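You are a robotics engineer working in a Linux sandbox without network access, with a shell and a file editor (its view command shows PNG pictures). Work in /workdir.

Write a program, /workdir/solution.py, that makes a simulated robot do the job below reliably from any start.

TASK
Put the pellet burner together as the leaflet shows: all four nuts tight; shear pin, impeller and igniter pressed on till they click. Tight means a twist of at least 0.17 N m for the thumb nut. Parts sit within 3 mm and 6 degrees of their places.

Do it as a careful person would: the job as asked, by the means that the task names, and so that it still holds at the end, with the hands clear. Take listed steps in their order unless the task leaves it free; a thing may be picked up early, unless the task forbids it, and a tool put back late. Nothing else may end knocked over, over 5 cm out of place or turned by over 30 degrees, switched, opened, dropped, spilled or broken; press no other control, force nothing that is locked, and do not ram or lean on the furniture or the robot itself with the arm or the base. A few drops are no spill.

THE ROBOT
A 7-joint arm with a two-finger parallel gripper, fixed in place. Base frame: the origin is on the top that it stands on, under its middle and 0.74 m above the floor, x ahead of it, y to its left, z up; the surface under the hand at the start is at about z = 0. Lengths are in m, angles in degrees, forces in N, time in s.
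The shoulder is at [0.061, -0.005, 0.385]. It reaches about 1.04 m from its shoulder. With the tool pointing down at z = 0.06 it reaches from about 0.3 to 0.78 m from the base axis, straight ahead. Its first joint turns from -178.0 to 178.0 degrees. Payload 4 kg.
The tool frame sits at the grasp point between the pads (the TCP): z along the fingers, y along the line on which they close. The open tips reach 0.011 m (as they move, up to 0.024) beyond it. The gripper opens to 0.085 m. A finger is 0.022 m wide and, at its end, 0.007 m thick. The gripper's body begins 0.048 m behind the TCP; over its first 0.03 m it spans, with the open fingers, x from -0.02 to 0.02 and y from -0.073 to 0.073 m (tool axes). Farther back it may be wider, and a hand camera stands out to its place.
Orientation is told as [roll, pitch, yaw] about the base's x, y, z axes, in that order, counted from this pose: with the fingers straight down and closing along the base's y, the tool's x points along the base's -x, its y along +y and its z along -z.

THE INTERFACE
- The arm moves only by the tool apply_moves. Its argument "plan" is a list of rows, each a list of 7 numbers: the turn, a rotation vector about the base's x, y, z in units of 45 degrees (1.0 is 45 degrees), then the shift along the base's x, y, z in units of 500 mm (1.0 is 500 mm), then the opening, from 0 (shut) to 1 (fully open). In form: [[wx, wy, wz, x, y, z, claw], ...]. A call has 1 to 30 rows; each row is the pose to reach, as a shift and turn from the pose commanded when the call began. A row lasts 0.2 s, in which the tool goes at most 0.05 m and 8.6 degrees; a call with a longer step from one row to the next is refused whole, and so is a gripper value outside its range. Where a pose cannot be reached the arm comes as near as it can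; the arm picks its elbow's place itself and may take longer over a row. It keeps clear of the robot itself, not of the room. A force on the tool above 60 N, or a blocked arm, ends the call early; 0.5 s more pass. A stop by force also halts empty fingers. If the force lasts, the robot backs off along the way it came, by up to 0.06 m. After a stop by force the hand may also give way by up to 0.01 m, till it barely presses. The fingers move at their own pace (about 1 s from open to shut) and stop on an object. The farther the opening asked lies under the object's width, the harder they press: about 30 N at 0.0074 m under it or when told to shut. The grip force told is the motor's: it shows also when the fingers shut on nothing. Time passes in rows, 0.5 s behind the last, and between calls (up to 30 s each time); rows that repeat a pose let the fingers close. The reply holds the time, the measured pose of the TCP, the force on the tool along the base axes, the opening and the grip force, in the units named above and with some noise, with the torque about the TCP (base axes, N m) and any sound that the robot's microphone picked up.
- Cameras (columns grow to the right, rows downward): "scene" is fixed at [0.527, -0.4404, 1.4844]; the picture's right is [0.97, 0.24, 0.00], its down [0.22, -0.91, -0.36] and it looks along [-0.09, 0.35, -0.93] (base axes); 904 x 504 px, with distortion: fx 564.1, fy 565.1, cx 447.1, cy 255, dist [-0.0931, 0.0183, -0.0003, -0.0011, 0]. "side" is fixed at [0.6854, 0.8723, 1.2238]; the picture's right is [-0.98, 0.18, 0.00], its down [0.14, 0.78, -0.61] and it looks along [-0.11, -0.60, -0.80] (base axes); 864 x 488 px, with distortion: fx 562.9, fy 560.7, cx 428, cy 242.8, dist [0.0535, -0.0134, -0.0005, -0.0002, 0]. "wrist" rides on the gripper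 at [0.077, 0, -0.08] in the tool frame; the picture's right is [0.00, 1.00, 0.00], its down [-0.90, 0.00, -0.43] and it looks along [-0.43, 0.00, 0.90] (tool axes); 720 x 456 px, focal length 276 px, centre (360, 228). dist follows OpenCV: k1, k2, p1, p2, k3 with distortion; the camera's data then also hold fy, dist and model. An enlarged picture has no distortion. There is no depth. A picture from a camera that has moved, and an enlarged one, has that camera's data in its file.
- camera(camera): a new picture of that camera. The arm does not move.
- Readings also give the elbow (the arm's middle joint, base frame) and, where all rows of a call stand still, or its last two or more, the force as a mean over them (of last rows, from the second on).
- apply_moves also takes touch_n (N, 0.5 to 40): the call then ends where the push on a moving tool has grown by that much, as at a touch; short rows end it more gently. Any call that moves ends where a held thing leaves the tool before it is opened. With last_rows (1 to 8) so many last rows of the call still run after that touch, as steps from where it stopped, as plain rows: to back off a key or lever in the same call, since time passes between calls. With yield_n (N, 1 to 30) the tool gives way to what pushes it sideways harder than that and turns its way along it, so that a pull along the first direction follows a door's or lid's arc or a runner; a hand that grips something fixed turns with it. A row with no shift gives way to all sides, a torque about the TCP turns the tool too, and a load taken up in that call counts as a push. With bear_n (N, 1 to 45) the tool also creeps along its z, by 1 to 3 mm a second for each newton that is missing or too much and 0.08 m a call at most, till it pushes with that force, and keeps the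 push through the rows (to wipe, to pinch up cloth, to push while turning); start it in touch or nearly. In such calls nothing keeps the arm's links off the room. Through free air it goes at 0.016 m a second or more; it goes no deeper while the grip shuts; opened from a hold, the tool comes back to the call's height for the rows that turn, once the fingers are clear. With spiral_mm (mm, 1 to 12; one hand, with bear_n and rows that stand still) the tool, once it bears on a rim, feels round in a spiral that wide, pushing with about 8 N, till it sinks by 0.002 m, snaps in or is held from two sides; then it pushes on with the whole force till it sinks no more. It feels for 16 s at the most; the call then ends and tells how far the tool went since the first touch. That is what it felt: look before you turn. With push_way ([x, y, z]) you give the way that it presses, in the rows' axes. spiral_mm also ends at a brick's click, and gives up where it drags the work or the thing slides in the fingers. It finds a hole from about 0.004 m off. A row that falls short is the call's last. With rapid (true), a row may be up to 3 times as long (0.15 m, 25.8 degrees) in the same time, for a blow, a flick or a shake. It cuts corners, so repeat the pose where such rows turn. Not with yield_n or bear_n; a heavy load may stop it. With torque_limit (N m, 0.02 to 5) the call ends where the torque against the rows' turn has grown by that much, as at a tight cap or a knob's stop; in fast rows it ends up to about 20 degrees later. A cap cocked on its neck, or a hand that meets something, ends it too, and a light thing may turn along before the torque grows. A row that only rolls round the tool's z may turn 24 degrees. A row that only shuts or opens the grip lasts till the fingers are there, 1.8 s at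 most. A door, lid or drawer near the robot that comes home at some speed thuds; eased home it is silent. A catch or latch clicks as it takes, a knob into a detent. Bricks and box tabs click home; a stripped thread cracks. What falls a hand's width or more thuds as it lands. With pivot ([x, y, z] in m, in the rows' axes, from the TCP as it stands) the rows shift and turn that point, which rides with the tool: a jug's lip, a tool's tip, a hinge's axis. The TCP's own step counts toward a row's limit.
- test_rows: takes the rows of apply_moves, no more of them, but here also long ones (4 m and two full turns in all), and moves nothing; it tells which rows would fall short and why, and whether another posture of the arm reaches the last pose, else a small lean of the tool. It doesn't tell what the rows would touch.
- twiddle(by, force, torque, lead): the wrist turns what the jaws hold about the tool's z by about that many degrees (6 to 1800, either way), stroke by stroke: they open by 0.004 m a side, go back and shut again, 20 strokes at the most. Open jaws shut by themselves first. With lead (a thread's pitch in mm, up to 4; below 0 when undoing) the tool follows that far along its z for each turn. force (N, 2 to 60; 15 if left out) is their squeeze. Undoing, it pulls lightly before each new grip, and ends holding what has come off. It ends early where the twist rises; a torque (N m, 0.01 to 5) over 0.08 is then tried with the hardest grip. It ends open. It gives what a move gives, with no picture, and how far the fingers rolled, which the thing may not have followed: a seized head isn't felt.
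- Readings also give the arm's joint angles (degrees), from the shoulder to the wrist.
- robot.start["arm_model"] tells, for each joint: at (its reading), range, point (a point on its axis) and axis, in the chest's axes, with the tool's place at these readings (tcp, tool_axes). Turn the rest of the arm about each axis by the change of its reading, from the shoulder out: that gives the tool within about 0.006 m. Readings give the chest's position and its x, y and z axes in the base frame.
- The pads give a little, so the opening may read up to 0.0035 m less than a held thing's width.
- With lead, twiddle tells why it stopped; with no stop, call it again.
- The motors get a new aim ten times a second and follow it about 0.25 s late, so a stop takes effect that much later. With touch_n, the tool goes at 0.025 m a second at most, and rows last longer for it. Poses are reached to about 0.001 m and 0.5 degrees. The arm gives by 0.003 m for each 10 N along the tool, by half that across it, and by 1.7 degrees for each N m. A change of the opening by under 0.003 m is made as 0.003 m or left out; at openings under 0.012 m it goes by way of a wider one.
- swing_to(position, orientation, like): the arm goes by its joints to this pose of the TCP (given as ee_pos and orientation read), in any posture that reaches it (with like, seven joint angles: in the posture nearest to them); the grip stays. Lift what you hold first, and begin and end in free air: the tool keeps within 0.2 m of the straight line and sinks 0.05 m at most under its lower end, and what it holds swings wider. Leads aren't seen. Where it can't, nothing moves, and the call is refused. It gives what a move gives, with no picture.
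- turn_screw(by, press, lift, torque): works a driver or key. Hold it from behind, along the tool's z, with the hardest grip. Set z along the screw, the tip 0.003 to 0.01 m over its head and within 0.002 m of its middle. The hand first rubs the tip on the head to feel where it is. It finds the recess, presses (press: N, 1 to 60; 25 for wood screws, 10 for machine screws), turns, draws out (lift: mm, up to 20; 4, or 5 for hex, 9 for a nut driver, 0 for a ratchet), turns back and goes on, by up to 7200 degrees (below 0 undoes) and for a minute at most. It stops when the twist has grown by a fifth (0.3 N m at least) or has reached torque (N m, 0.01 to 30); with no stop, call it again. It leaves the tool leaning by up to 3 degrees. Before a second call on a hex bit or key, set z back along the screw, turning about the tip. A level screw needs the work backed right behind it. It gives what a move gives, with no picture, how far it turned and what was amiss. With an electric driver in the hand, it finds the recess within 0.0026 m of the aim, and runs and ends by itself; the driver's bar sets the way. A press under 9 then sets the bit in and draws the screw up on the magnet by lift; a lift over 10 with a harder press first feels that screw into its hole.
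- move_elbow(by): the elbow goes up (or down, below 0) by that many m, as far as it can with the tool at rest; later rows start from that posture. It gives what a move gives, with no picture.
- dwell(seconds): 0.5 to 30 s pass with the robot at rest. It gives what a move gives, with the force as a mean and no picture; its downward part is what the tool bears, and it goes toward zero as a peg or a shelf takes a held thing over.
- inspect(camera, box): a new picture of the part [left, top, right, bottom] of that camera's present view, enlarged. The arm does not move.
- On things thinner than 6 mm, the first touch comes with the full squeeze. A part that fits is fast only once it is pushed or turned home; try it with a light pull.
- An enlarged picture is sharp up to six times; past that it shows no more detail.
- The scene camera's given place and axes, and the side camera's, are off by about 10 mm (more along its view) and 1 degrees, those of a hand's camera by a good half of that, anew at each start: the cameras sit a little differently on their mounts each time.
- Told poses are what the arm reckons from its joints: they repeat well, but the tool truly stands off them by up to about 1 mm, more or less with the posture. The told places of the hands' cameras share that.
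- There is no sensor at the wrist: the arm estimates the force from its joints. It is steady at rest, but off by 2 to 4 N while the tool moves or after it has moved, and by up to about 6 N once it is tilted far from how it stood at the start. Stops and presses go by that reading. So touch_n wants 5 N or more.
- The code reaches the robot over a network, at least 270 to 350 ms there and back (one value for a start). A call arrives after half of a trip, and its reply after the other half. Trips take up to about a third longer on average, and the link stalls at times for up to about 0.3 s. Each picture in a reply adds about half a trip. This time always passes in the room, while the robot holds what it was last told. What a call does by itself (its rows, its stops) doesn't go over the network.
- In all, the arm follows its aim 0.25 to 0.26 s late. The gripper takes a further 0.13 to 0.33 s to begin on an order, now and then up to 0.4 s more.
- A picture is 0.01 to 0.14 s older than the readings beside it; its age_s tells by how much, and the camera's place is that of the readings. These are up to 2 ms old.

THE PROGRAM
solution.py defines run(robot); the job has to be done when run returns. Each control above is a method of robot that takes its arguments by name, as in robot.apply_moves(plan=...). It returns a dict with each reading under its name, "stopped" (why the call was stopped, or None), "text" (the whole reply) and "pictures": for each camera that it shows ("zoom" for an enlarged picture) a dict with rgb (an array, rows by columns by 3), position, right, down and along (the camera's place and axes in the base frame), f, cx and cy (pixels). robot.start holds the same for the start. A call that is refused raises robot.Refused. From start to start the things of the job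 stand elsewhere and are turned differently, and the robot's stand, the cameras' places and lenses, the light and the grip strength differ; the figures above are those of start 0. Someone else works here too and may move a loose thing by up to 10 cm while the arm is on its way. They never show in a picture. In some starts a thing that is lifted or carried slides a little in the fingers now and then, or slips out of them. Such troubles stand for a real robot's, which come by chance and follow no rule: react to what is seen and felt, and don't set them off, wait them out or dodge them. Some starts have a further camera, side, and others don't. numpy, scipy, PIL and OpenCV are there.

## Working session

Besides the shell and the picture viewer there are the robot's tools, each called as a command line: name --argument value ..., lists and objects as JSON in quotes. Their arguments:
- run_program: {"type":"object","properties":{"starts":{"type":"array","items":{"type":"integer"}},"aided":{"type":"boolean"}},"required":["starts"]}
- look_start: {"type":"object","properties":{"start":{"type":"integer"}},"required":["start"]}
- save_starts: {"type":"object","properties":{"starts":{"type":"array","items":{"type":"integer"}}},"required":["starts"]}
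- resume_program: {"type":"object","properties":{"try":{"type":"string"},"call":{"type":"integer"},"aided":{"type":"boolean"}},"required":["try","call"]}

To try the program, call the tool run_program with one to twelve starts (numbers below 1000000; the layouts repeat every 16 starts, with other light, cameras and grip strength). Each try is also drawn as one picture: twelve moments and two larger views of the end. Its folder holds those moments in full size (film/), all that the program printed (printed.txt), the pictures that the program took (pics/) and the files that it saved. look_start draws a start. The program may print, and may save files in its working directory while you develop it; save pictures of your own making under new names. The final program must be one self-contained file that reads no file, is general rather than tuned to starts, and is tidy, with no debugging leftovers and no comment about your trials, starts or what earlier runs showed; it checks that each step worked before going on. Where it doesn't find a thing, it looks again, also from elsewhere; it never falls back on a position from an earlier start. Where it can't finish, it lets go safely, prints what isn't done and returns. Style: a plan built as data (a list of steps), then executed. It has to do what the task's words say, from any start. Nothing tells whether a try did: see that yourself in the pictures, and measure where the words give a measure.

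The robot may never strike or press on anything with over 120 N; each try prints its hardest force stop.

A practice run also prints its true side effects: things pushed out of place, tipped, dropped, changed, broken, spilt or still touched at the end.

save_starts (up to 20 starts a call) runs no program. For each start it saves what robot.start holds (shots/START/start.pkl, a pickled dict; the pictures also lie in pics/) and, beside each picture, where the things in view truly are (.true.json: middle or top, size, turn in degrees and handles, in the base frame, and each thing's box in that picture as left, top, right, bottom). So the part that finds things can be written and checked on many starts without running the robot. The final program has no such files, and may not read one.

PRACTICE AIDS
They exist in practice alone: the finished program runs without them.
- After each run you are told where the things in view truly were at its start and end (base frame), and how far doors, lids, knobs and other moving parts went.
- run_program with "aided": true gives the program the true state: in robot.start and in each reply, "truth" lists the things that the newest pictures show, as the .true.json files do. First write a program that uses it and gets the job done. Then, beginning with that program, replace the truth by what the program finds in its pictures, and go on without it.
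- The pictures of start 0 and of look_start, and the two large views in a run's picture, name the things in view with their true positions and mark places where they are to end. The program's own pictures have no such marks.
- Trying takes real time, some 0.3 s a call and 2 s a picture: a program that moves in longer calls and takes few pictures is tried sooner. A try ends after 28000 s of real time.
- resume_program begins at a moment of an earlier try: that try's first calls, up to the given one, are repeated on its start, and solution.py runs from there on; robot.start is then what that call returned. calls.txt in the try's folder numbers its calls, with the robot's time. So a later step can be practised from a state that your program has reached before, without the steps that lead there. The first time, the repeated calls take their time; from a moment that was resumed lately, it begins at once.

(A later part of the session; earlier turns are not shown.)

```bash
cd /workdir; cat src/a_head.py src/j_plan.py; cat src/i_fitter.py
```

```text
"""Assembles the pellet burner as its leaflet shows.

Every part is found by fitting an edge model to wrist-camera pictures, picked up, measured again in the
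fingers, lined up with its seat and set down by touch.  Lengths are in m (models in mm), angles in degrees.
"""
import contextlib
import copy
import functools
import itertools
from dataclasses import dataclass

import cv2
import numpy as np
from scipy.optimize import least_squares
from scipy.spatial import ConvexHull
from scipy.spatial.transform import Rotation

MM = 0.001
UP = np.array([0.0, 0.0, 1.0])


# ---------------------------------------------------------------- poses

def unit(v):
    v = np.asarray(v, float)
    return v / np.maximum(np.linalg.norm(v, axis=-1, keepdims=True), 1e-12)


def turn(vector):
    """Rotation matrix of a rotation vector in degrees."""
    return cv2.Rodrigues(np.radians(np.asarray(vector, float)))[0]


def turn_of(matrix):
    """Rotation vector in degrees of a rotation matrix (or of a pose)."""
    return Rotation.from_matrix(matrix[:3, :3]).as_rotvec(degrees=True)


def pose(place=(0, 0, 0), rotation=None, yaw=0.0):
    T = np.eye(4)
    T[:3, :3] = turn([0, 0, yaw]) if rotation is None else rotation
    T[:3, 3] = place
    return T


def inverse(T):
    return pose(-T[:3, :3].T @ T[:3, 3], T[:3, :3].T)


def apply(T, points):
    return np.asarray(points, float) @ T[:3, :3].T + T[:3, 3]


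def shifted(T, by):
    return pose(T[:3, 3] + by, T[:3, :3])


def turned(T, vector, about):
    return pose(about, turn(vector)) @ shifted(T, -about)


def yaw_of(T):
    return np.degrees(np.arctan2(T[1, 0], T[0, 0]))


def tilt_of(T):
    return np.degrees(np.arccos(np.clip(T[2, 2], -1, 1)))


def wrap(angle, period=360.0):
    return (angle + period / 2) % period - period / 2


def heading(angle):
    return np.array([np.cos(np.radians(angle)), np.sin(np.radians(angle)), 0.0])


def apart(A, B):
    """Distance between the origins of two poses."""
    return float(np.linalg.norm(A[:3, 3] - B[:3, 3]))


def angle_between(A, B):
    return float(np.linalg.norm(turn_of(B @ inverse(A))))


# ---------------------------------------------------------------- the plan

@dataclass
class Step:
    part: str
    seat: np.ndarray        # on the host, or else on the chassis
    entry: float            # mm over the seat at which the part first meets something
    host: str = None
    guide: str = None       # a part whose hole it passes on its way to the seat
    covers: tuple = ()      # the parts that it keeps in their places
    fasten: str = None      # the method of Fitter that makes it fast
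    tight: float = 0.0      # mm over the seat at which it may stand until then
    drops: tuple = (0,)     # mm over the seat at which it may be let go
    push: float = TOUCH     # N with which it is lowered into the seat


PLAN = [
    Step('fan', at_mm(*FAN_AT, 0), 46),
    Step('pot', at_mm(*POT_AT, -45), 45),
    Step('guard', at_mm(*FAN_AT, 25), 21, covers=('fan',)),
    *(Step('nut', at_mm(*at, 33), 13, covers=('guard',), fasten='screw_down', tight=6.5) for at in FAN_STUDS),
    *(Step('nut', at_mm(*at, 3), 14.2, covers=('pot',), fasten='screw_down', tight=6.5) for at in POT_STUDS),
    Step('bearing', at_mm(-63.7, AXIS, 0), 7),
    Step('motor', at_mm(-145.6, AXIS, 0), 16.1),
    Step('auger', at_mm(43.1, 0, 18.4), 17, 'motor', covers=('bearing', 'motor'), drops=(0, 4, 6, 8, 10, 12, 14)),
    Step('pin', at_mm(43.1, 0, 6.5), 17.8, 'motor', 'auger', covers=('auger',), fasten='press_home', tight=6.5,
         drops=(0, 6, 10), push=9),
    Step('impeller', at_mm(0, 6, 62.5), 12.1, 'motor', fasten='press_home', tight=3),
    Step('cover', at_mm(12, AXIS, 0), 32),
    Step('igniter', at_mm(*IGNITER_AT, -48), 48, fasten='press_home', tight=8),
    Step('spreader', at_mm(0, 0, 50.8), 8.5, 'pot'),
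    Step('funnel', at_mm(-34.2, 0, 39), 8, 'cover', covers=('cover',)),
]
ATTEMPTS = 14


def left_to_do(fitters):
    return [fitter for fitter in fitters if not fitter.fitted]


def review(fitters):
    """Reopens the steps whose parts nothing keeps in place, as these may have been knocked since."""
    done = [fitter for fitter in fitters if fitter.fitted]
    covered = {part for fitter in done for part in fitter.step.covers}
    for fitter in done:
        if not fitter.step.fasten and fitter.step.part not in covered:
            fitter.reopen()


def strays(fitters):
    """The parts of later steps that lie on the chassis but not in their places, each with its fitter."""
    first, *later = left_to_do(fitters)
    for thing in first.bench.loose():
        own = [fitter for fitter in later if fitter.step.part == thing.kind.name != first.step.part]
        on_chassis = first.bench.over_chassis(thing.middle[None])[0]
        if own and on_chassis and not any(fitter.in_place(thing, fitter.step.tight) for fitter in own):
            yield own[0], thing


def carry_out(hand, fitters):
    while left_to_do(fitters):
        fitter, stray = next(strays(fitters), (left_to_do(fitters)[0], None))
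        try:
            if hand.load and not hand.holds():
                fitter.free_hand()
                review(fitters)
            elif stray:
                fitter.put_by(stray)
            else:
                fitter.fit()
                hand.bench.failures.clear()
        except Trouble as trouble:
            print(f'{fitter.step.part}: {trouble}')
            hand.bench.failures.append(hand.goal)
            fitter.troubles += 1
            if fitter.troubles >= ATTEMPTS:
                raise Trouble(f'the {fitter.step.part} could not be fitted')


def withdraw(hand, fitter):
    """Lays down what is held and takes the hand up and clear."""
    with contextlib.suppress(Trouble):
        if hand.load and hand.holds():
            fitter.free_hand()
    with contextlib.suppress(Trouble):
        if hand.load and hand.holds():
            fitter.sink(hand.load.corners[:, 2].min() / MM + 3)
    with contextlib.suppress(Trouble):
        if hand.load:
            fitter.let_go(min(hand.load_width + 0.01, FULL_OPENING))
        hand.go([raised(hand.aim, hand.aim[2, 3] + 0.06), hand.kinematics.within_reach(raised(hand.aim, 0.3))])


def run(robot):
    hand = Hand(robot)
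    scout = Scout(hand)
    fitters = [Fitter(scout, step) for step in PLAN]
    try:
        scout.set_up()
        scout.survey()
        carry_out(hand, fitters)
        review(fitters)
        carry_out(hand, fitters)
        print('The burner is put together.')
    except Trouble as trouble:
        print(f'Stopped, as {trouble}. Not fitted: {", ".join(fitter.step.part for fitter in left_to_do(fitters))}.')
    withdraw(hand, (left_to_do(fitters) or fitters)[0])
# ---------------------------------------------------------------- taking and fitting parts

TOUCH = 6.0                # N
PRESSES = (22, 31, 40)     # N, tried in turn on a part that has to click
CLICKS = ('click', 'snap')
HOVER = 8.0                # mm between a carried part and its seat's entry while it is lined up
PITCH = 0.85               # mm by which a nut sinks in a turn of the hand
CORNER_RISE = 1.2 * MM     # by which the corners of a tight nut push the pads apart
CORNER_LEVER = 0.0096      # N m of twist that this takes, for each N of squeeze
NUT_SQUEEZE = 30.0         # N
TIGHT = 0.17               # N m
NUDGES = (0, 0.8, 0.8, 0.8, 0, 1.2, 1.2, 1.7)      # mm aside, each time another way, for tries at a seat


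@dataclass
class Release:
    """How a part is let go: its turn in the seat, how many mm above it, and the opening."""
    turn: np.ndarray
    drop: float
    opening: float


class Fitter:
    """Carries out one step of the plan.  After a Trouble, fit goes on from wherever the part then is."""

    def __init__(self, scout, step):
        self.scout, self.hand, self.step, self.fitted = scout, scout.hand, step, None
        self.parkings = self.entries = self.fastenings = self.troubles = 0
        self.nudges = (by * MM * heading(137.5 * k) for k, by in enumerate(itertools.cycle(NUDGES)))

    @property
    def bench(self):
        return self.hand.bench

    def fit(self):
        step = self.step
        waiting = [thing for thing in self.bench.named(step.part) if self.in_place(thing, step.tight)]
        if waiting and not self.hand.load and self.fastenings < 2:
            thing = waiting[0]
        else:
            self.take()
            thing, self.fastenings = self.put_in(), 0
        if not self.clicked():
            self.check(thing, step.tight)
            if step.fasten:
                self.fastenings += 1
                getattr(self, step.fasten)(thing)
        thing.pose = shifted(self.seated_like(thing), (thing.pose - self.seat())[:3, 3] * [1, 1, 0])
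        self.fitted, thing.seated = thing, inverse(self.bench.chassis) @ thing.pose

    def reopen(self):
        """Has the step gone through again: its part is looked at, and fitted anew if it has left its place."""
        self.fitted.seated, self.fitted = None, None

    # ---- the seat

    def seat(self):
        hosts = self.bench.named(self.step.host, fitted=True) or self.bench.named(self.step.host)
        host = hosts[0].pose if hosts else self.bench.chassis
        return pose(host[:3, 3], yaw=yaw_of(host)) @ self.step.seat

    def mouth(self):
        """The seat, moved sideways under the hole of the step's guide."""
        guides, seat = self.bench.named(self.step.guide, fitted=True), self.seat()
        return shifted(seat, (guides[0].pose - seat)[:3, 3] * [1, 1, 0]) if guides else seat

    def seated_like(self, thing):
        """The pose in the seat that is headed as the thing is now."""
        seat = min((self.seat() @ alike for alike in thing.kind.alike), key=lambda T: angle_between(T, thing.pose))
        return turned(seat, turn_of(thing.pose @ inverse(seat)) * UP, seat[:3, 3])

    def height_of(self, thing):
        """How many mm the thing stands over its seat."""
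        return (thing.pose - self.seat())[2, 3] / MM

    def in_place(self, thing, too_high):
        miss = (thing.pose - self.seat())[:3, 3] / MM
        miss[2] -= np.clip(miss[2], 0, too_high)
        seats = [self.seated_like(thing)] if thing.kind.period <= 60 else [self.seat() @ alike for alike in thing.kind.alike]
        return np.linalg.norm(miss) < 2.6 and min(angle_between(T, thing.pose) for T in seats) < (8 if too_high else 5)

    def sight_seat(self, views):
        """Measures the chassis and the parts that the seat is on from here."""
        bench = self.bench
        others = [thing.body for thing in bench.things]
        stray = spread(2, 2, 1, 0.02, 0.02, 0.3)
        bench.place_chassis(refine(CHASSIS, bench.chassis, views, stray, (3, 2, 1.2, 0.8, 0.8), others))
        for host in bench.named(self.step.host, fitted=True) + bench.named(self.step.guide, fitted=True):
            host.pose = refine(*host.body, views, spread(0.7, 0.7, 0.2, 0.1, 0.1, 1), (2, 1.2, 0.8, 0.6), bench.bodies([host]))

    def check(self, thing, too_high):
        """Makes sure, by looking from here and if need be from elsewhere, that a part which has been let go is in place."""
        hand, model, lifts = self.hand, thing.kind.model, np.arange(-2, 12, 0.7)[:, None] * MM * UP
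        expected = self.seated_like(thing)
        for attempt in range(3):
            thing.pose = expected
            if attempt:
                hand.go_to_look(hand.viewpoint(thing.middle, 0.22, thing.corners, attempt))
                self.sight_seat([hand.look()])
            view, guess, others = hand.look(thing.corners, 0.012), self.seated_like(thing), self.bench.bodies([thing])
            scores = scan(model, guess, lifts, view, MM, model.radius / 25, others) - 8 * abs(lifts[:, 2] - 0.6 * too_high * MM)
            thing.pose = refine(model, shifted(guess, lifts[scores.argmax()]), [view], spread(0.7, 0.7, 1.5, 1, 1, 2),
                                (2.5, 1.8, 1.2, 0.8, 0.8), others)
            thing.score = match(model, thing.pose, [view], others)[0] / thing.kind.usual
            if thing.score > LIKELY and self.in_place(thing, too_high):
                return
        self.scout.follow_up(thing)
        raise Trouble(f'the {thing.kind.name} does not sit in its place')

    # ---- choosing a hold

    def hidden(self, thing, tool):
        """Whether other parts would stand between the camera and the way into the seat."""
        entry = self.step.entry * MM * UP
        eye = apply(shifted(tool, entry + HOVER * MM * UP), WRIST_CAMERA[:3, 3])
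        mouth = self.seat()[None, :3, 3] + entry + 3 * MM * UP
        return any(model.hides(apply(inverse(T), eye), apply(inverse(T), mouth))[0] for model, T in self.bench.bodies([thing]))

    def release_for(self, thing, hold, known):
        """The cost of fitting a thing that is held so, and how to let go of it; known keeps what was worked out."""
        seat, drops, best = self.seat(), self.step.drops, (np.inf, None)
        for drop, alike in itertools.product(drops, thing.kind.alike):
            tool, fall = shifted(seat, drop * MM * UP) @ alike @ hold.tool, 2 * drop / max(4, *drops)
            if fall < best[0] and -tool[2, 2] > STEEPEST:
                key = (tuple(np.round(tool[:3] * [300, 300, 300, 3000]).ravel()), hold.width)
                if key not in known:
                    cost, opening = set_cost(self.bench, thing, tool, hold.width)
                    known[key] = cost + 1.5 * (np.isfinite(cost) and self.hidden(thing, tool)), opening
                cost, opening = known[key]
                if cost + fall < best[0]:
                    best = (cost + fall, Release(alike, drop, opening))
        return best

    def release(self):
        """How to let go of the load in its seat; None if it cannot be fitted as it is held."""
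        return self.release_for(self.hand.load, self.hand.hold(), {})[1]

    def choose(self, things):
        """One of these things, a hold on it and the opening to come with.  If no hold lets it be fitted well,
        the hold is one with which it can be laid down better.  None if there is no hold at all."""
        known = {}

        def to_seat(option):
            later = self.release_for(*option, known)[0]
            cost, opening = pick_cost(self.bench, *option) if np.isfinite(later) else (np.inf, None)
            return cost + later, opening

        def to_table(option):
            later = best_rest(option[0].kind, option[1])[0]
            cost, opening = pick_cost(self.bench, *option) if np.isfinite(later) else (np.inf, None)
            return cost + later, opening

        best = None
        for rolled in (False, True):
            if best is None or best[0] > 6:
                options = [(hold.cost, (thing, hold)) for thing in things for hold in possible_holds(thing, rolled)]
                best = cheapest(options, to_seat, best)
                best = cheapest([(cost + 7 + 5 * self.parkings, option) for cost, option in options], to_table, best)
        return best and (*best[1], best[2])

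    def next_holds(self, thing):
        """Some of the best holds with which the thing, lying as it does, could be fitted, or else laid down better."""
        known, holds = {}, sorted(possible_holds(thing, False), key=lambda hold: hold.cost)
        holds = [hold for hold in holds if pads_only(thing, hold)]
        fitting = (hold for hold in holds if self.release_for(thing, hold, known)[0] < 7)
        righting = (hold for hold in holds if best_rest(thing.kind, hold)[0] < tilt_of(thing.pose) / 5 - 2)
        spacing = 6 if thing.kind.period <= 60 and thing.stands else 1
        return list(itertools.islice(fitting, 0, 12 * spacing, spacing)) or list(itertools.islice(righting, 12))

    # ---- taking

    def take(self):
        """Ends with the part in the hand, held so that it can be fitted."""
        hand, name = self.hand, self.step.part
        held = hand.load and hand.load.kind.name == name and hand.holds()
        if held and self.entries < 2 and self.release() and hand.lift_off():
            return
        for _ in range(5):
            self.free_hand()
            if not self.bench.named(name):
                self.scout.survey()
            if not self.bench.named(name):
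                raise Trouble(f'the {name} is not found')
            self.pick(self.bench.named(name))
            if hand.load and self.release():
                return
        raise Trouble(f'the {name} cannot be held so that it fits')

    def pick(self, things):
        """Takes one of these things; if none can be held, looks at one anew and pushes it to a freer place."""
        choice = self.choose(things)
        if choice:
            self.fetch(*choice)
        elif not self.scout.visit(things[:1], self.troubles):
            self.scout.find_again(things[0])
        elif self.choose(things) is None:
            self.push_clear(things[0])

    def put_by(self, thing):
        """Takes a part that has fallen on the chassis off it."""
        if not self.hand.load:
            self.pick([thing])
        if not self.hand.load:
            raise Trouble(f'the {thing.kind.name} lies in the way')
        self.free_hand()

    def reach_in(self, hover, tool):
        hand = self.hand
        self.scout.handled.add(self.step.part)
        hand.go([hover, between(hover, tool, 0.25)])
        if not hand.follow([tool], step=0.005, touch_n=TOUCH):
            hand.go([hover])
            self.scout.look_round(tool[:3, 3])
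            raise Trouble('the fingers met something on their way')

    def fetch(self, thing, hold, opening):
        hand, name, before = self.hand, thing.kind.name, thing.pose
        hand.travel(hover_over(thing, thing.pose @ hold.coming))
        hand.grip(opening)
        if self.scout.refit(thing, hand.look(thing.corners, 0.03), 12 * MM) < LIKELY:
            self.scout.find_again(thing)
            raise Trouble(f'the {name} was not where it had been')
        cost, opening = pick_cost(self.bench, thing, hold, 0.2 * MM)
        if np.isinf(cost) or angle_between(before, thing.pose) > 20:
            raise Trouble(f'the {name} needs another hold')
        if abs(opening - hand.opening) > MM:
            hand.grip(opening)
        tool = thing.pose @ hold.coming
        hover = hover_over(thing, tool)
        self.reach_in(hover, tool)
        miss = (inverse(hand.tool) @ tool)[:3, 3] * [1, 0, 1]
        hand.load_width, hand.told, self.entries = hold.width, '', 0
        hand.grip(0.0)
        if not hand.holds():
            hand.grip(opening)
            hand.go([hover])
            raise Trouble(f'the fingers did not close on the {name}')
        hand.load, hand.in_hand = thing, pose(miss) @ inverse(hold.tool)
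        self.scout.in_stand.discard(name)
        if not hand.lift_off():
            raise Trouble(f'the {name} did not come up')
        self.gauge(hand.look(thing.corners, 0.015))

    def push_clear(self, thing):
        """Pushes a thing that cannot be held where it lies to a freer place."""
        hand = self.hand
        tool, shift = best_push(self.bench, thing, self.next_holds(thing))
        hand.travel(backed(tool, 0.08))
        hand.grip(0.0)
        self.reach_in(backed(tool, 0.08), tool)
        hand.follow([shifted(tool, shift)], step=0.005, touch_n=SNAG)
        thing.pose = shifted(thing.pose, (hand.tool - tool)[:3, 3] * [1, 1, 0] - 0.006 * unit(shift))
        back = shifted(hand.aim, -0.006 * unit(shift))
        hand.go([back, backed(back, 0.08)])
        hand.grip(0.06)
        self.scout.follow_up(thing)

    def gauge(self, view):
        """Measures how the load lies in the fingers, where it may have slid."""
        hand, load = self.hand, self.hand.load
        model, axes, guess = load.kind.model, view.tool[:3, :3], view.tool @ hand.in_hand
        pads = apply(inverse(guess), view.tool[:3, 3] + 0.015 * axes[:, 2])
        shifts, slid = grid(0.012, 0, 0.012, step=MM) @ axes.T, guess
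        for axis, angles in ((1, (5, 10, 16)), (0, (3, 6, 12, 18)), (2, (3, 6))):
            trials = []
            for angle in (0, *angles, *np.negative(angles)):
                T = turned(slid, angle * axes[:, axis], apply(slid, pads))
                scores = scan(model, T, shifts, view, MM, model.radius / 25, ()) - 4 * np.linalg.norm(shifts, axis=1)
                trials.append((scores.max() - abs(angle) / 400, shifted(T, shifts[scores.argmax()])))
            slid = max(trials, key=lambda trial: trial[0])[1]
        others = self.bench.bodies([load])
        fits = [refine(model, T, [view], stray, (2.5, 1.8, 1.2, 0.8, 0.6, 0.6), others, axes, pivot=pads)
                for T, stray in ((guess, spread(1, 0.5, 0.4, 0.7, 1.2, 1)), (slid, spread(4, 1, 4, 2, 6, 2)))]
        scores = [match(model, T, [view], others)[0] / load.kind.usual for T in fits]
        best = int(scores[1] > scores[0] + 0.08)
        if scores[best] < 0.4:
            raise Trouble(f'the {load.kind.name} is not seen in the fingers')
        hand.in_hand, load.pose = inverse(view.tool) @ fits[best], fits[best]

    # ---- letting go

    def sink(self, by, force=TOUCH):
        """Lowers the load by that many mm, or until it bears."""
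        hand = self.hand
        hand.follow([shifted(hand.aim, -by * MM * UP)], step=0.003, touch_n=force)
        if not hand.holds():
            raise Trouble(f'the {hand.load.kind.name} has left the fingers')

    def let_go(self, opening, back=0.02):
        hand, thing = self.hand, self.hand.load
        hand.load = None
        hand.grip(opening)
        hand.go([backed(hand.aim, back)], step=0.015)
        return thing

    def lay_aside(self):
        """Lays the load on a free place of the table, as nearly upright as its hold allows."""
        hand, load, hold = self.hand, self.hand.load, self.hand.hold()
        _, rest, lying = best_rest(load.kind, hold)
        if rest is None:
            rest = lying = shifted(load.pose, -load.middle * [1, 1, 0] - load.corners[:, 2].min() * UP)
        load.pose = pose(load.middle * [1, 1, 0]) @ lying
        place, opening = parking_place(self.bench, load, hold, rest, lying, self.next_holds(load))
        hand.travel(shifted(place, 0.025 * UP) @ hold.tool)
        self.sink(28)
        self.parkings += 1
        self.bench.failures.append(hand.aim)
        self.let_go(opening, 0.05).pose = place @ inverse(rest) @ lying
        self.scout.follow_up(load)

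    def free_hand(self):
        """Gets rid of what the hand still holds, or finds what it has lost."""
        hand = self.hand
        if hand.load and hand.holds() and hand.lift_off():
            self.lay_aside()
        elif hand.load:
            thing = self.let_go(min(hand.load_width + 0.01, FULL_OPENING), 0.04)
            if np.linalg.norm((thing.pose - self.seat())[:2, 3]) < 0.02:
                self.scout.leads.append(Thing(thing.kind, self.seated_like(thing), POSSIBLE))
            self.scout.follow_up(thing)

    # ---- putting in

    def line_up(self):
        """Brings the load over the mouth of its seat, and tells how to let go of it."""
        hand, load = self.hand, self.hand.load
        for _ in range(4):
            release = self.release()
            if release is None:
                raise Trouble(f'the {load.kind.name} cannot be fitted as it is held')
            above = at_mm(0, 0, self.step.entry + HOVER) @ release.turn
            hand.travel(self.mouth() @ above @ inverse(hand.in_hand), touch_n=TOUCH + 3)
            close = hand.look(np.vstack([load.corners, load.corners - HOVER * MM * UP]), 0.008)
            self.gauge(close)
            self.sight_seat([close, hand.look()])
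            wanted = self.mouth() @ above
            if apart(wanted, load.pose) < 2.5 * MM and angle_between(wanted, load.pose) < 2.5:
                return release
        raise Trouble(f'the {load.kind.name} does not come into line')

    def enter(self, release):
        """Lowers the load through the mouth into its seat; False if it is held up on the way."""
        hand, step, load = self.hand, self.step, self.hand.load
        above = at_mm(0, 0, max(step.entry, release.drop) + 2.5) @ release.turn
        tool = shifted(self.mouth() @ above, next(self.nudges)) @ inverse(hand.in_hand)
        hand.go([tool])
        hand.settle(tool)
        if step.guide:
            self.sink(self.height_of(load) - step.entry + 7, step.push)
            if self.height_of(load) > step.entry - 2.5:
                return False
            hand.go([shifted(hand.aim, 0.7 * (self.seat() - self.mouth())[:3, 3])])
        self.sink(self.height_of(load) - (release.drop or -2.5), step.push)
        return self.height_of(load) <= release.drop + step.tight + 2

    def put_in(self):
        """Lowers the load into its seat, pushes it home if it is one that clicks, and lets go of it."""
        hand, step = self.hand, self.step
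        self.entries += 1
        for _ in range(4):
            release = self.line_up()
            if self.enter(release):
                if step.fasten == 'press_home' and not release.drop:
                    self.push_down(shifted(hand.aim, -self.height_of(hand.load) * MM * UP))
                return self.let_go(release.opening)
            hand.go([shifted(hand.aim, (step.entry + HOVER - self.height_of(hand.load)) * MM * UP)], step=0.01)
        raise Trouble(f'the {step.part} does not go in')

    # ---- making fast

    def clicked(self):
        return self.step.fasten == 'press_home' and self.hand.was_told(*CLICKS)

    def push_down(self, home):
        """Pushes, harder each time, until there is a click; with the part home, the tool is at that pose."""
        hand = self.hand
        for force in PRESSES:
            if not self.clicked():
                if hand.follow([shifted(home, -(3 + 0.55 * force) * MM * UP)], step=0.0015, touch_n=force):
                    hand.follow([hand.tool])

    def press_home(self, thing):
        """Presses on the part's top with the shut fingers until it clicks."""
        hand, bench, down = self.hand, self.bench, -self.height_of(thing) * MM * UP
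        poses = fingertip_poses(bench, apply(thing.pose, thing.kind.model.high * UP))
        best = cheapest([(cost + angle_between(T, hand.aim) / 200, T) for cost, T in poses],
                        lambda T: (0 if bench.hand_gap(shifted(T, down), 0, [thing]) > 3 * MM else np.inf, None))
        if best is None:
            raise Trouble(f'there is no room to press the {thing.kind.name}')
        tool = best[1]
        hand.go([backed(hand.aim, 0.015)])
        hand.travel(shifted(tool, 0.008 * UP))
        hand.grip(0.0)
        self.push_down(shifted(tool, down))
        hand.go([shifted(tool, 0.015 * UP)])
        hand.grip(0.035)
        if not self.clicked():
            raise Trouble(f'the {thing.kind.name} does not click')

    def rides_over(self, path):
        """Twists along the path, row by row, until the pads ride over the nut's corners; False if the nut goes along."""
        hand, narrowest = self.hand, self.hand.width
        for T in strides([hand.aim, *path], 0.045, 7.6):
            hand.go([T])
            if hand.width > narrowest + CORNER_RISE:
                return True
            narrowest = min(narrowest, hand.width)
        return False

    def screw_down(self, nut):
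        """Turns the nut down its stud, stroke by stroke, until it has withstood the pads twice."""
        hand, stroke, width = self.hand, best_stroke(self.bench, nut), nut.kind.grips[0].width * MM
        height, sunk, stops, squeeze = self.height_of(nut), 0.0, 0, width - 7.4 * MM
        hand.travel(backed(stroke[0], 0.03))
        hand.grip(width + STROKE_PLAY)
        self.reach_in(backed(stroke[0], 0.03), stroke[0])
        hand.load_width = width
        while stops < 2 and sunk < height + 2.5:
            poses = [shifted(T, -min(sunk, height) * MM * UP) for T in stroke]
            hand.go(poses[round(angle_between(hand.aim, poses[0]) / STROKE_STEP)::-1])
            hand.grip(squeeze)
            if not hand.holds():
                break
            squeeze = max(0.0, squeeze + (hand.reply['grip_force'] - NUT_SQUEEZE) * 0.12 * MM)
            path = [hand.aim @ inverse(poses[0]) @ T for T in poses[1:]]
            if sunk > height - 0.9:
                stops += self.rides_over(path) and hand.reply['grip_force'] * CORNER_LEVER > TIGHT
            else:
                hand.go(path)
            sunk += PITCH * angle_between(hand.tool, poses[0]) / 360
            hand.grip(width + STROKE_PLAY)
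        hand.grip(width + STROKE_PLAY)
        hand.go([backed(hand.aim, 0.025)])
        self.check(nut, 0 if stops == 2 else self.step.tight)
        if stops < 2:
            raise Trouble('the nut does not come tight')
```

```bash
cd /workdir; cat src/h_scout.py src/g_hand.py
```

```text
# ---------------------------------------------------------------- looking

SURE, LIKELY, POSSIBLE = 0.8, 0.62, 0.3      # scores of a match
SCENERY = ('rest', 'mug')                    # things that only have to be kept clear of


def overlap(one, other):
    """Whether two things would take up the same room."""
    if np.linalg.norm(one.middle - other.middle) > one.kind.model.radius + other.kind.model.radius:
        return False
    if {one.kind.name, other.kind.name} in ({'auger', 'rest'}, {'stand', 'pin'}, {'stand', 'igniter'}):
        return False
    if other.seated is not None or other.corners[:, 2].min() > 0.01:
        return (clearance(0.4 * one.middle + 0.6 * one.corners, [other.body]) < 0).mean() > 0.25
    outlines = [cv2.convexHull(np.float32(thing.corners[:, :2] / MM)) for thing in (one, other)]
    return cv2.intersectConvexConvex(*outlines)[0] > 0.3 * min(map(cv2.contourArea, outlines))


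def ways_to_lie(kind):
    """The poses in which a thing is looked for, the usual one first."""
    if not kind.rolls:
        return kind.rests
    slopes = [pose(rotation=turn([0, pitch, 0])) for pitch in (0, 14, -14, 28, -28, 42, -42)]
    return [shifted(T, (3 * MM - apply(T, kind.model.wire)[:, 2].min()) * UP) for T in slopes]


def variants(kind, T):
    """The turns that a thing may have which was found at pose T: one on its side is easily mistaken end for end."""
    centre = apply(T, np.array(kind.balance or (0, 0, 0)) * MM)
    if kind.rolls:
        return [turned(T @ pose(rotation=turn([roll, 0, 0])), yaw * UP, centre)
                for roll in range(0, 360, 45) for yaw in range(-9, 10, 3)]
    yaws = range(0, 360, 6) if 20 < tilt_of(T) < 160 else (0, -4, 4, -8, 8) if kind.period else (0,)
    return [turned(T, yaw * UP, centre) for yaw in yaws]


def screwed(kind, T):
    """All poses of the auger on the line of pose T, either way round, but for a shift along it."""
    centre = pose(np.array(kind.balance) * MM)
    return [T @ centre @ pose(rotation=turn([roll, 0, 0])) @ pose(yaw=flip) @ inverse(centre)
            for flip in (0, 180) for roll in range(0, 360, 10)]


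def fit_in_both(kind, T, view, other, others):
    """The (score, pose) in two views of a thing that fits the first at pose T, but may be nearer or farther."""
    model = kind.model
    shifts = np.arange(-25, 26)[:, None] * MM * unit(apply(T, model.middle) - view.eye)
    T = shifted(T, shifts[scan(model, T, shifts, other, 1.5 * MM, model.radius / 20, others).argmax()])
    T = refine(model, T, [view, other], spread(4, 4, 4, 8, 8, 8), (3, 2, 1.5, 1, 1), others)
    return min(match(model, T, [one], others)[0] for one in (view, other)) / kind.usual, T


def by_label(fan, T, view, others):
    """The fan's faces differ only by the blue label on the upper one.  Of the poses that look like T, this is the one
    nearest to its present pose that has the label on the side where the view shows it."""
    def facing(T):
        return unit(view.eye - apply(T, fan.kind.model.middle)) @ T[:3, 2]

    def blueness(points):
        uv = view.project(points)
        return np.median(sample(view.log, uv[:, :1], uv[:, 1:])[:, 0] @ [-1, 0, 1])

    poses = [T @ flip @ alike for flip in (np.eye(4), pose(25 * MM * UP, turn([180, 0, 0]))) for alike in fan.kind.alike]
    front = max(poses, key=facing)
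    hub, frame = (apply(front, np.c_[circle(r), np.full(24, 25)] * MM) for r in (5, 28.5))
    if facing(front) > 0.25 and view.sees(hub, others).all():
        poses = [T for T in poses if (facing(T) > 0) == (blueness(hub) > blueness(frame) + 0.25)]
    return min(poses, key=lambda T: angle_between(T, fan.pose))


class Scout:
    """Finds the chassis and the things round it, and keeps their poses true."""

    def __init__(self, hand):
        self.hand, self.kinematics = hand, hand.kinematics
        self.bench, self.last_view, self.leads, self.stations = None, None, [], []
        self.in_stand, self.handled = set(IN_STAND), set()

    def station(self, bearing, radius, lean, height=0.48):
        return hand_pose(self.kinematics.shoulder * [1, 1, 0] + radius * heading(bearing) + height * UP, bearing, lean)

    def set_up(self):
        """Finds the chassis, and from several pictures of it how the camera sits on its mount."""
        hand, first = self.hand, self.kinematics.bearing(self.hand.tool[:3, 3])
        inward = -35 if first > 0 else 35
        for T in [self.station(first + k * inward, *spot) for spot in ((0.36, 16), (0.46, 25.5)) for k in (0, 1, 2)]:
            hand.swing(T)
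            hand.go([T])
            view = hand.look()
            chassis, score = find_chassis(view)
            if score > 0.48:
                self.bench = hand.bench = Bench(self.kinematics, pose([*chassis[:2, 3], DECK * MM], yaw=yaw_of(chassis)))
                if self.calibrate([view]):
                    return
        raise Trouble('the chassis was not found')

    def calibrate(self, views):
        hand, guess = self.hand, self.bench.chassis
        bearing = self.kinematics.bearing(guess[:3, 3])
        fits = [fit_chassis(views[0], guess, 0.028)]
        for side, height in ((-100, 0.27), (0, 0.2), (100, 0.22), (50, 0.3), (-50, 0.22), (0, 0.32)):
            hand.travel(self.kinematics.within_reach(hand_pose([*guess[:2, 3], height], bearing + side)))
            view = hand.look()
            T = fit_chassis(view, guess, 0.028)
            hit, seen = match(CHASSIS, T, [view])
            if hit > 0.5 and seen > 0.55:
                views, fits = views + [view], fits + [T]
            if len(views) == 4:
                chassis, hand.mount = calibrate(views, fits)
                self.bench = hand.bench = Bench(self.kinematics, chassis)
                return True
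        return False

    def missing(self):
        counts = {kind: kind.count - sum(thing.kind is kind for thing in self.bench.things) for kind in KINDS.values()}
        return [kind for kind, count in counts.items() if count > 0 and kind.name not in self.in_stand]

    def model_of(self, kind):
        return filled_stand(self.in_stand) if kind.name == 'stand' else kind.model

    def shown_from(self, T, spots):
        camera = Camera(T @ WRIST_CAMERA, self.hand.mount, FULL_OPENING)
        near = np.linalg.norm((spots - camera.eye)[:, :2], axis=1) < 0.42
        return near & camera.inside(camera.project(spots), 25) & camera.sees(spots, self.bench.furniture())

    def next_stations(self):
        """Places to look from, not used lately, that together show the whole table and above all what was seen least."""
        spots, options = self.bench.open_spots(0.04), []
        slants = [(25.5, 0.48), (10, 0.48)] + [(10, 0.34), (-10, 0.34), (-25, 0.25)] * bool(self.stations)
        for bearing, radius, slant in itertools.product(range(-120, 121, 10), (0.3, 0.42, 0.55), slants):
            T = self.station(bearing, radius, *slant)
            fresh = all(apart(T, used) > 0.1 for used in self.stations[-10:])
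            at_ease = np.isfinite(self.kinematics.strain(T)) and self.kinematics.posture(T)[1] > -12
            if fresh and at_ease and self.hand.room(T) >= TRAVEL_ROOM:
                options.append((T, self.shown_from(T, spots)))
        chosen, worth = [], 0.4 ** sum((self.shown_from(T, spots) for T in self.stations[-10:]), np.zeros(len(spots)))
        least = worth.sum() / 60
        while options and len(chosen) < 5:
            T, shown = max(options, key=lambda option: worth[option[1]].sum())
            if worth[shown].sum() < least:
                break
            chosen.append(T)
            worth[shown] = 0
        self.stations += chosen
        return sorted(chosen, key=lambda T: self.kinematics.bearing(T[:3, 3]))

    def note_leads(self, view, centre, reach, anyhow=False):
        """Notes where in the view, within reach of centre, each missing thing may lie.  One that has been handled may
        have fallen, and is also looked for on its side and on the chassis; with anyhow, all are."""
        bench, others = self.bench, self.bench.bodies()
        table = bench.spots(0.004)
        table = table[view.inside(view.project(table), 5)]
        table = table[~mask_at(view.covered(others + [view.fingers]), view.project(table + 0.015 * UP))]
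        if len(table) < 100:
            return
        view, masks = view.without(bench.burner()), colour_masks(view, table[::len(table) // 500 + 1])
        for kind in self.missing():
            spots, fallen = [table], anyhow or kind.name in self.handled
            for perches in map(bench.perches, (0, 0.012, 0.025, 0.04, 0.055) if fallen and kind.grips else ()):
                spots.append(perches[view.sees(perches + 0.008 * UP, others)])
            spots = np.vstack(spots)
            spots = spots[np.linalg.norm((spots - centre)[:, :2], axis=1) < reach]
            for rest in ways_to_lie(kind) if fallen else ways_to_lie(kind)[:1]:
                propped = kind.rolls and tilt_of(rest) > 1
                places = spots[bench.over_chassis(spots, 0.07)] if propped else spots
                found = search(kind, self.model_of(kind), rest, view, masks, places, others)
                self.leads += [Thing(kind, T, score - tilt_of(rest) / 2000) for score, T in found if score > POSSIBLE]

    def follow_leads(self):
        """Takes the best leads for true; a doubtful one only after a closer look, an unusual one after two."""
        leads, self.leads, refuted = sorted(self.leads, key=lambda lead: -lead.score), [], []
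        for lead in leads:
            doubts = [other for other in refuted if other.kind is lead.kind]
            if lead.kind not in self.missing() or any(overlap(lead, other) for other in self.bench.things + doubts):
                continue
            if lead.stands and lead.score >= (LIKELY if lead.kind.name in SCENERY else SURE):
                self.admit(lead)
            elif len(doubts) < 4 and lead.kind.name not in SCENERY:
                rivals = [other for other in leads if other.kind is lead.kind and overlap(lead, other)]
                rivals = {(round(tilt_of(other.pose) / 20), round(other.middle[2] / 0.02)): other for other in rivals[::-1]}
                thing = self.visit([lead, *(other for other in rivals.values() if other is not lead)])
                if thing and (thing.stands or self.borne_out(thing)):
                    self.admit(thing)
                else:
                    refuted.append(lead)

    def admit(self, thing):
        self.bench.things.append(thing)
        if thing.kind.name == 'stand':
            self.bench.things += [Thing(KINDS[name], thing.pose @ IN_STAND[name]) for name in sorted(self.in_stand)]

    def visit(self, guesses, attempt=0):
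        """Has a close look at a place; gives the one of these things that is there, if any is."""
        self.hand.go_to_look(self.hand.viewpoint(guesses[0].middle, 0.26, guesses[0].corners, attempt))
        view = self.hand.look(guesses[0].corners, 0.02)
        best = max(guesses, key=lambda thing: self.refit(thing, view, 8 * MM))
        return best if best.score > LIKELY else None

    def borne_out(self, thing):
        """Looks at an oddly lying thing from elsewhere; True if one pose fits this view and the one it was found in."""
        first = thing.pose, self.last_view
        self.visit([thing], 1)
        second, others = (thing.pose, self.last_view), self.bench.bodies([thing])
        fits = [fit_in_both(thing.kind, T, view, other, others) for (T, view), (_, other) in ((first, second), (second, first))]
        thing.score, thing.pose = max(fits, key=lambda fit: fit[0])
        return thing.score > LIKELY

    def resting_poses(self, thing, eye):
        """The poses, near its present one and on the same line of sight, in which a thing can lie at rest."""
        if thing.kind.name in self.in_stand:
            yield thing.pose
        elif not thing.kind.rolls:
            ground = self.bench.over_chassis(thing.middle[None])[0] * DECK * MM
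            for rest in thing.kind.rests:
                up = max((thing.pose[:3, :3] @ (rest @ alike)[2, :3] for alike in thing.kind.alike), key=lambda up: up[2])
                angle, sight = np.degrees(np.arccos(min(up[2], 1))), thing.middle - eye
                if angle < 30:
                    T = turned(thing.pose, angle * unit(np.cross(up, UP)), thing.middle)
                    yield shifted(T, sight * (ground - apply(T, thing.kind.model.wire)[:, 2].min()) / sight[2])

    def best_fit(self, kind, guesses, shifts, stray, view, others):
        """The best (score, pose) that comes of the guesses, each moved by one of the shifts."""
        model, trials, fits = self.model_of(kind), [], []
        for T in guesses:
            scores = scan(model, T, shifts, view, 1.2 * MM, model.radius / 20, others)
            trials.append((scores.max(), shifted(T, shifts[scores.argmax()])))
        for _, T in sorted(trials, key=lambda trial: -trial[0])[:len(trials) // 8 + 1][:8]:
            T = refine(model, T, [view], stray, (3, 2, 1.5, 1, 1), others, turn(yaw_of(T) * UP))
            hit, seen = match(model, T, [view], others)
            points = apply(T, model.wire)
            sunk, afloat = -points[:, 2].min() / MM, min(points[:, 2].min(), clearance(points[::4], others).min()) / MM
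            fits.append((hit / kind.usual * min(1, seen / 0.5) - max(0, sunk - 2) / 12 - max(0, afloat - 8) / 30, T))
        return max(fits, key=lambda fit: fit[0])

    def fit_near(self, thing, view, reach):
        """The best (score, pose) of a lying thing within reach of its present pose."""
        kind, shifts = thing.kind, grid(reach, reach, 0, step=1.5 * MM)
        others = self.bench.furniture() if kind.name == 'stand' else self.bench.bodies([thing])
        resting, free = spread(3, 3, 0.4, 0.4, 0.4, 4), spread(3, 3, 2, 4 + 8 * kind.rolls, 4, 4)
        fits = [self.best_fit(kind, variants(kind, T), shifts, resting, view, others)
                for T in self.resting_poses(thing, view.eye)]
        score, T = max(fits, key=lambda fit: fit[0], default=(-np.inf, None))
        if score < SURE and kind.grips:
            fit = self.best_fit(kind, variants(kind, thing.pose), shifts, free, view, others)
            score, T = fit if fit[0] > score + 0.1 else (score, T)
        if kind.rolls:
            along = grid(0.075, 0, 0, step=0.5 * MM) @ T[:3, :3].T
            score, T = max((score, T), self.best_fit(kind, screwed(kind, T), along, free, view, others), key=lambda fit: fit[0])
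        elif POSSIBLE < score < 0.95 and kind.period:
            spun = [T @ pose(yaw=yaw) for yaw in range(-kind.period // 2, kind.period // 2, 6)]
            fit = self.best_fit(kind, spun, grid(3 * MM, 3 * MM, 0, step=1.5 * MM), resting, view, others)
            score, T = fit if fit[0] > score + 0.1 else (score, T)
        return score, T

    def refit(self, thing, view, reach):
        """Fits a lying thing anew within about reach of its pose, and tells how well it matches."""
        view = view.without(self.bench.burner([thing]))
        score, T = self.fit_near(thing, view, reach)
        if score < SURE:
            score, T = max((score, T), self.fit_near(thing, view, 2 * reach), key=lambda fit: fit[0])
        if not thing.kind.period:
            T = T @ pose(yaw=turn_of(inverse(T) @ thing.pose)[2])
        if score > LIKELY:
            thing.pose = by_label(thing, T, view, self.bench.bodies([thing])) if thing.kind.name == 'fan' else T
        thing.score, self.last_view = score, view
        return score

    def needed(self):
        return [kind for kind in self.missing() if kind.name not in SCENERY]

    def survey(self):
        """Looks over the whole table, from new places each time, until all parts are found or it has done so thrice."""
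        for attempt in range(3):
            views = []
            for T in self.next_stations():
                with contextlib.suppress(Trouble):
                    self.hand.go_to_look(T)
                    views.append(self.hand.panorama())
            if self.bench.leaflet is None and views:
                self.bench.leaflet = find_leaflet(self.bench.chassis, views)
            while views:
                self.note_leads(views[-1], views.pop().eye, 0.55, anyhow=attempt == 2)
            self.follow_leads()
            if not self.needed():
                return

    def forget(self, thing):
        """Gives a thing up for lost, with the stand and all in it if it is one of these."""
        names = self.in_stand | {'stand'}
        lost = [other for other in self.bench.things if other.kind.name in names] if thing.kind.name in names else [thing]
        self.bench.things = [other for other in self.bench.things if other not in lost]

    def look_round(self, place):
        """Finds anew what is missing or has been moved: round this place first, then everywhere."""
        place, spots = place * [1, 1, 0], self.bench.open_spots(0.02)
        spots = unseen = np.vstack([place, spots[np.linalg.norm(spots - place, axis=1) < 0.15]])
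        for attempt in range(3):
            self.hand.go_to_look(self.hand.viewpoint(place, 0.36, unseen if len(unseen) > 3 else spots, attempt))
            view = self.hand.panorama()
            unseen = unseen[~view.sees(unseen, self.bench.furniture())]
            for thing in self.bench.loose():
                near = np.linalg.norm((thing.middle - place)[:2]) < 0.22 and thing.kind.name not in self.in_stand
                shown = view.sees(thing.corners, self.bench.bodies([thing])).mean() > 0.8
                if near and shown and self.refit(thing, view, 4 * MM) < LIKELY:
                    self.forget(thing)
            self.note_leads(view, place, 0.3)
            self.leads += [Thing(KINDS[name], stand.pose @ T, POSSIBLE)
                           for stand in self.bench.named('stand') for name, T in IN_STAND.items()]
            self.follow_leads()
            if not self.needed():
                return
        self.survey()

    def find_again(self, thing):
        name = thing.kind.name
        if name in self.in_stand:
            self.in_stand.remove(name)
            if not self.visit(self.bench.named('stand')):
                self.in_stand.add(name)
        self.forget(thing)
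        self.look_round(thing.middle)

    def follow_up(self, thing):
        """Finds out from here how a thing lies that has just been let go or pushed, and looks for it if it is gone."""
        if self.refit(thing, self.hand.look(thing.corners, 0.02), 12 * MM) < LIKELY:
            self.find_again(thing)
# ---------------------------------------------------------------- moving among the things

LOOSE_HEIGHT = 0.105     # no loose thing is taller
TRAVEL_ROOM = 0.02
SNAG = 16.0              # N by which a lift may grow heavier


def raised(T, height):
    return shifted(T, max(0.0, height - T[2, 3]) * UP)


class Hand(Arm):
    """The arm with the bench round it and the thing that it carries (load, at in_hand in the tool's frame)."""

    def __init__(self, robot):
        self.bench = self.load = self.in_hand = self.load_width = self.goal = None
        super().__init__(robot)

    def note(self, reply):
        super().note(reply)
        if self.load:
            self.load.pose = self.tool @ self.in_hand
        return reply

    def holds(self):
        return self.reply['grip_force'] > 5 and -5 * MM < self.width - self.load_width < 9 * MM

    def hold(self):
        return Hold(None, inverse(self.in_hand), self.load_width)

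    def room(self, tool):
        """How far the arm, the hand and its load stay from everything else with the tool there."""
        bench, load = self.bench, self.load
        gaps = [bench.hand_gap(tool, self.width, [load], TRAVEL_ROOM), bench.arm_gap(tool)]
        if load:
            gaps.append(gap(bounds(load.kind.model), tool @ self.in_hand, bench.obstacles([load]), TRAVEL_ROOM))
        return min(gaps)

    def hang(self, tool):
        """How far the hand and its load reach below the tool point."""
        points = (hand_boxes(self.width) * MM)[:, CORNER_PICKS].reshape(-1, 3)
        if self.load:
            points = np.vstack([points, apply(self.in_hand, self.load.kind.model.corners)])
        return -(points @ tool[2, :3]).min()

    def route(self, goal):
        """The lowest way that passes over everything: poses to rise through, to swing through and to come down through."""
        kinematics, routes = self.kinematics, []
        lowest = LOOSE_HEIGHT + max(self.hang(self.aim), self.hang(goal))
        heights = lowest + np.array([0, 0.03, 0.06, 0.09, 0.13, 0.17, 0.22, 0.28])
        for outward, height in itertools.product((0, -0.12, 0.1, -0.25), heights):
            tops = [kinematics.within_reach(raised(T, height)) for T in (self.aim, goal)]
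            ends = [kinematics.within_reach(shifted(T, outward * heading(kinematics.bearing(T[:3, 3])))) for T in tops]
            way = kinematics.way(*ends)
            aside = [T for top, end in zip(tops, ends) if outward for T in strides([end, top], 0.03, 90)]
            rooms = [self.room(T) for T in way + aside]
            least = min(rooms)
            if outward or min(T[2, 3] - self.hang(T) for T in way) < LOOSE_HEIGHT - 0.015:
                least = min(least, TRAVEL_ROOM / 2)
            legs = int(abs(kinematics.posture(way[-1])[0] - kinematics.posture(way[0])[0]) / 65) + 1
            swings = [way[k] for k in np.linspace(0, len(way) - 1, legs + 1).astype(int)[1:]]
            routes.append((least + np.mean(rooms) / 8, least, [tops[0], ends[0]], swings, tops[1]))
            if least >= (TRAVEL_ROOM / 2 if outward else TRAVEL_ROOM):
                break
        _, least, *legs = max(routes, key=lambda route: route[0])
        if least < min(3 * MM, self.room(self.aim), self.room(goal)) - MM:
            raise Trouble('there is no free way')
        return legs

    def travel(self, goal, **options):
        """Goes up, over and down to the goal; the options hold for the way down."""
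        self.goal = goal
        if np.linalg.norm((goal - self.aim)[:2, 3]) > 0.02 or angle_between(goal, self.aim) > 12:
            rise, swings, top = self.route(goal)
            if apart(rise[-1], self.aim) > 2 * MM:
                self.go([raised(self.aim, min(rise[0][2, 3], self.aim[2, 3] + 0.06)), *rise])
            for T in swings:
                self.swing(T)
            if apart(self.aim, goal) > 0.04:
                self.go([top, raised(goal, min(top[2, 3], goal[2, 3] + 0.035))])
        self.go([goal], **options)

    def lift_off(self):
        """Lifts the load clear of where it lies; from under the robot's plate it is drawn out sideways.
        False if it is caught on something."""
        if self.room(self.aim) >= TRAVEL_ROOM:
            return True
        rises, model = [z * UP for z in np.arange(0.008, 0.11, 0.015)], self.load.kind.model
        path = [shifted(self.aim, rises[3])]

        def room(aside):
            poses = [shifted(self.aim, aside + rise) for rise in rises]
            reached = np.isfinite(self.kinematics.strain(poses[0]))
            return min(map(self.room, poses[1:])) + self.room(poses[0]) + self.room(between(self.aim, poses[0], 0.6)) + reached

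        if min(gap(bounds(model), shifted(self.load.pose, rise), [(BASE, np.eye(4))], 0.01) for rise in rises) < 5 * MM:
            aside = max((length * heading(angle) for length in (0.03, 0.06) for angle in range(0, 360, 30)), key=room)
            path = [shifted(self.aim, shift) for shift in (rises[0], rises[0] + aside, rises[3] + aside)]
        return self.follow(path, step=0.005, touch_n=SNAG)

    def settle(self, T):
        """Takes out what the tool stands beside T."""
        for _ in range(3):
            miss = (T[:3, 3] - self.tool[:3, 3]) * [1, 1, 0]
            if np.linalg.norm(miss) > 0.4 * MM:
                self.go([shifted(self.aim, 0.55 * miss)])

    def go_to_look(self, T):
        """Goes there and opens the empty fingers, so that they hide little."""
        self.travel(T)
        if self.opening < FULL_OPENING - MM and self.bench.hand_gap(self.aim, FULL_OPENING) > 5 * MM and not self.load:
            self.grip(FULL_OPENING)

    def viewpoint(self, place, distance, points, attempt=0):
        """A free tool pose whose camera looks at place from about that far and sees as many of the points as can be.
        The first attempt looks straight down, the others at a slant and from other sides."""
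        options, bearing = [], self.kinematics.bearing(place)
        best_side, best_lean = ((0, 25.5), (60, 0), (-60, 0), (0, -15))[attempt % 4]
        for side, lean, extra in itertools.product(range(-90, 91, 30), (40, 25.5, 12, 0, -15, -30), (0, 0.06, 0.13)):
            T = hand_pose([0, 0, 0], bearing + side, lean)
            camera = T @ WRIST_CAMERA
            wanted = shifted(T, place - (distance + extra) * camera[:3, 2] - camera[:3, 3])
            T = self.kinematics.within_reach(raised(wanted, LOOSE_HEIGHT + 0.03))
            cost = abs(side - best_side) / 90 + abs(lean - best_lean) / 30 + (extra + apart(T, wanted)) / 0.05
            repeated = attempt > 0 and apart(T, self.aim) < 0.06
            options.append((cost + 3 * repeated + self.kinematics.strain(T) + self.bench.doubt(T), T))

        def hidden(T):
            camera = Camera(T @ WRIST_CAMERA, self.mount, FULL_OPENING)
            seen = camera.sees(points[::len(points) // 150 + 1], self.bench.furniture())
            return 8 * (1 - seen.mean()) if self.room(T) >= TRAVEL_ROOM else np.inf, None

        best = cheapest(options, hidden)
        if best is None:
            raise Trouble('there is nowhere to look from')
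        return best[1]
```

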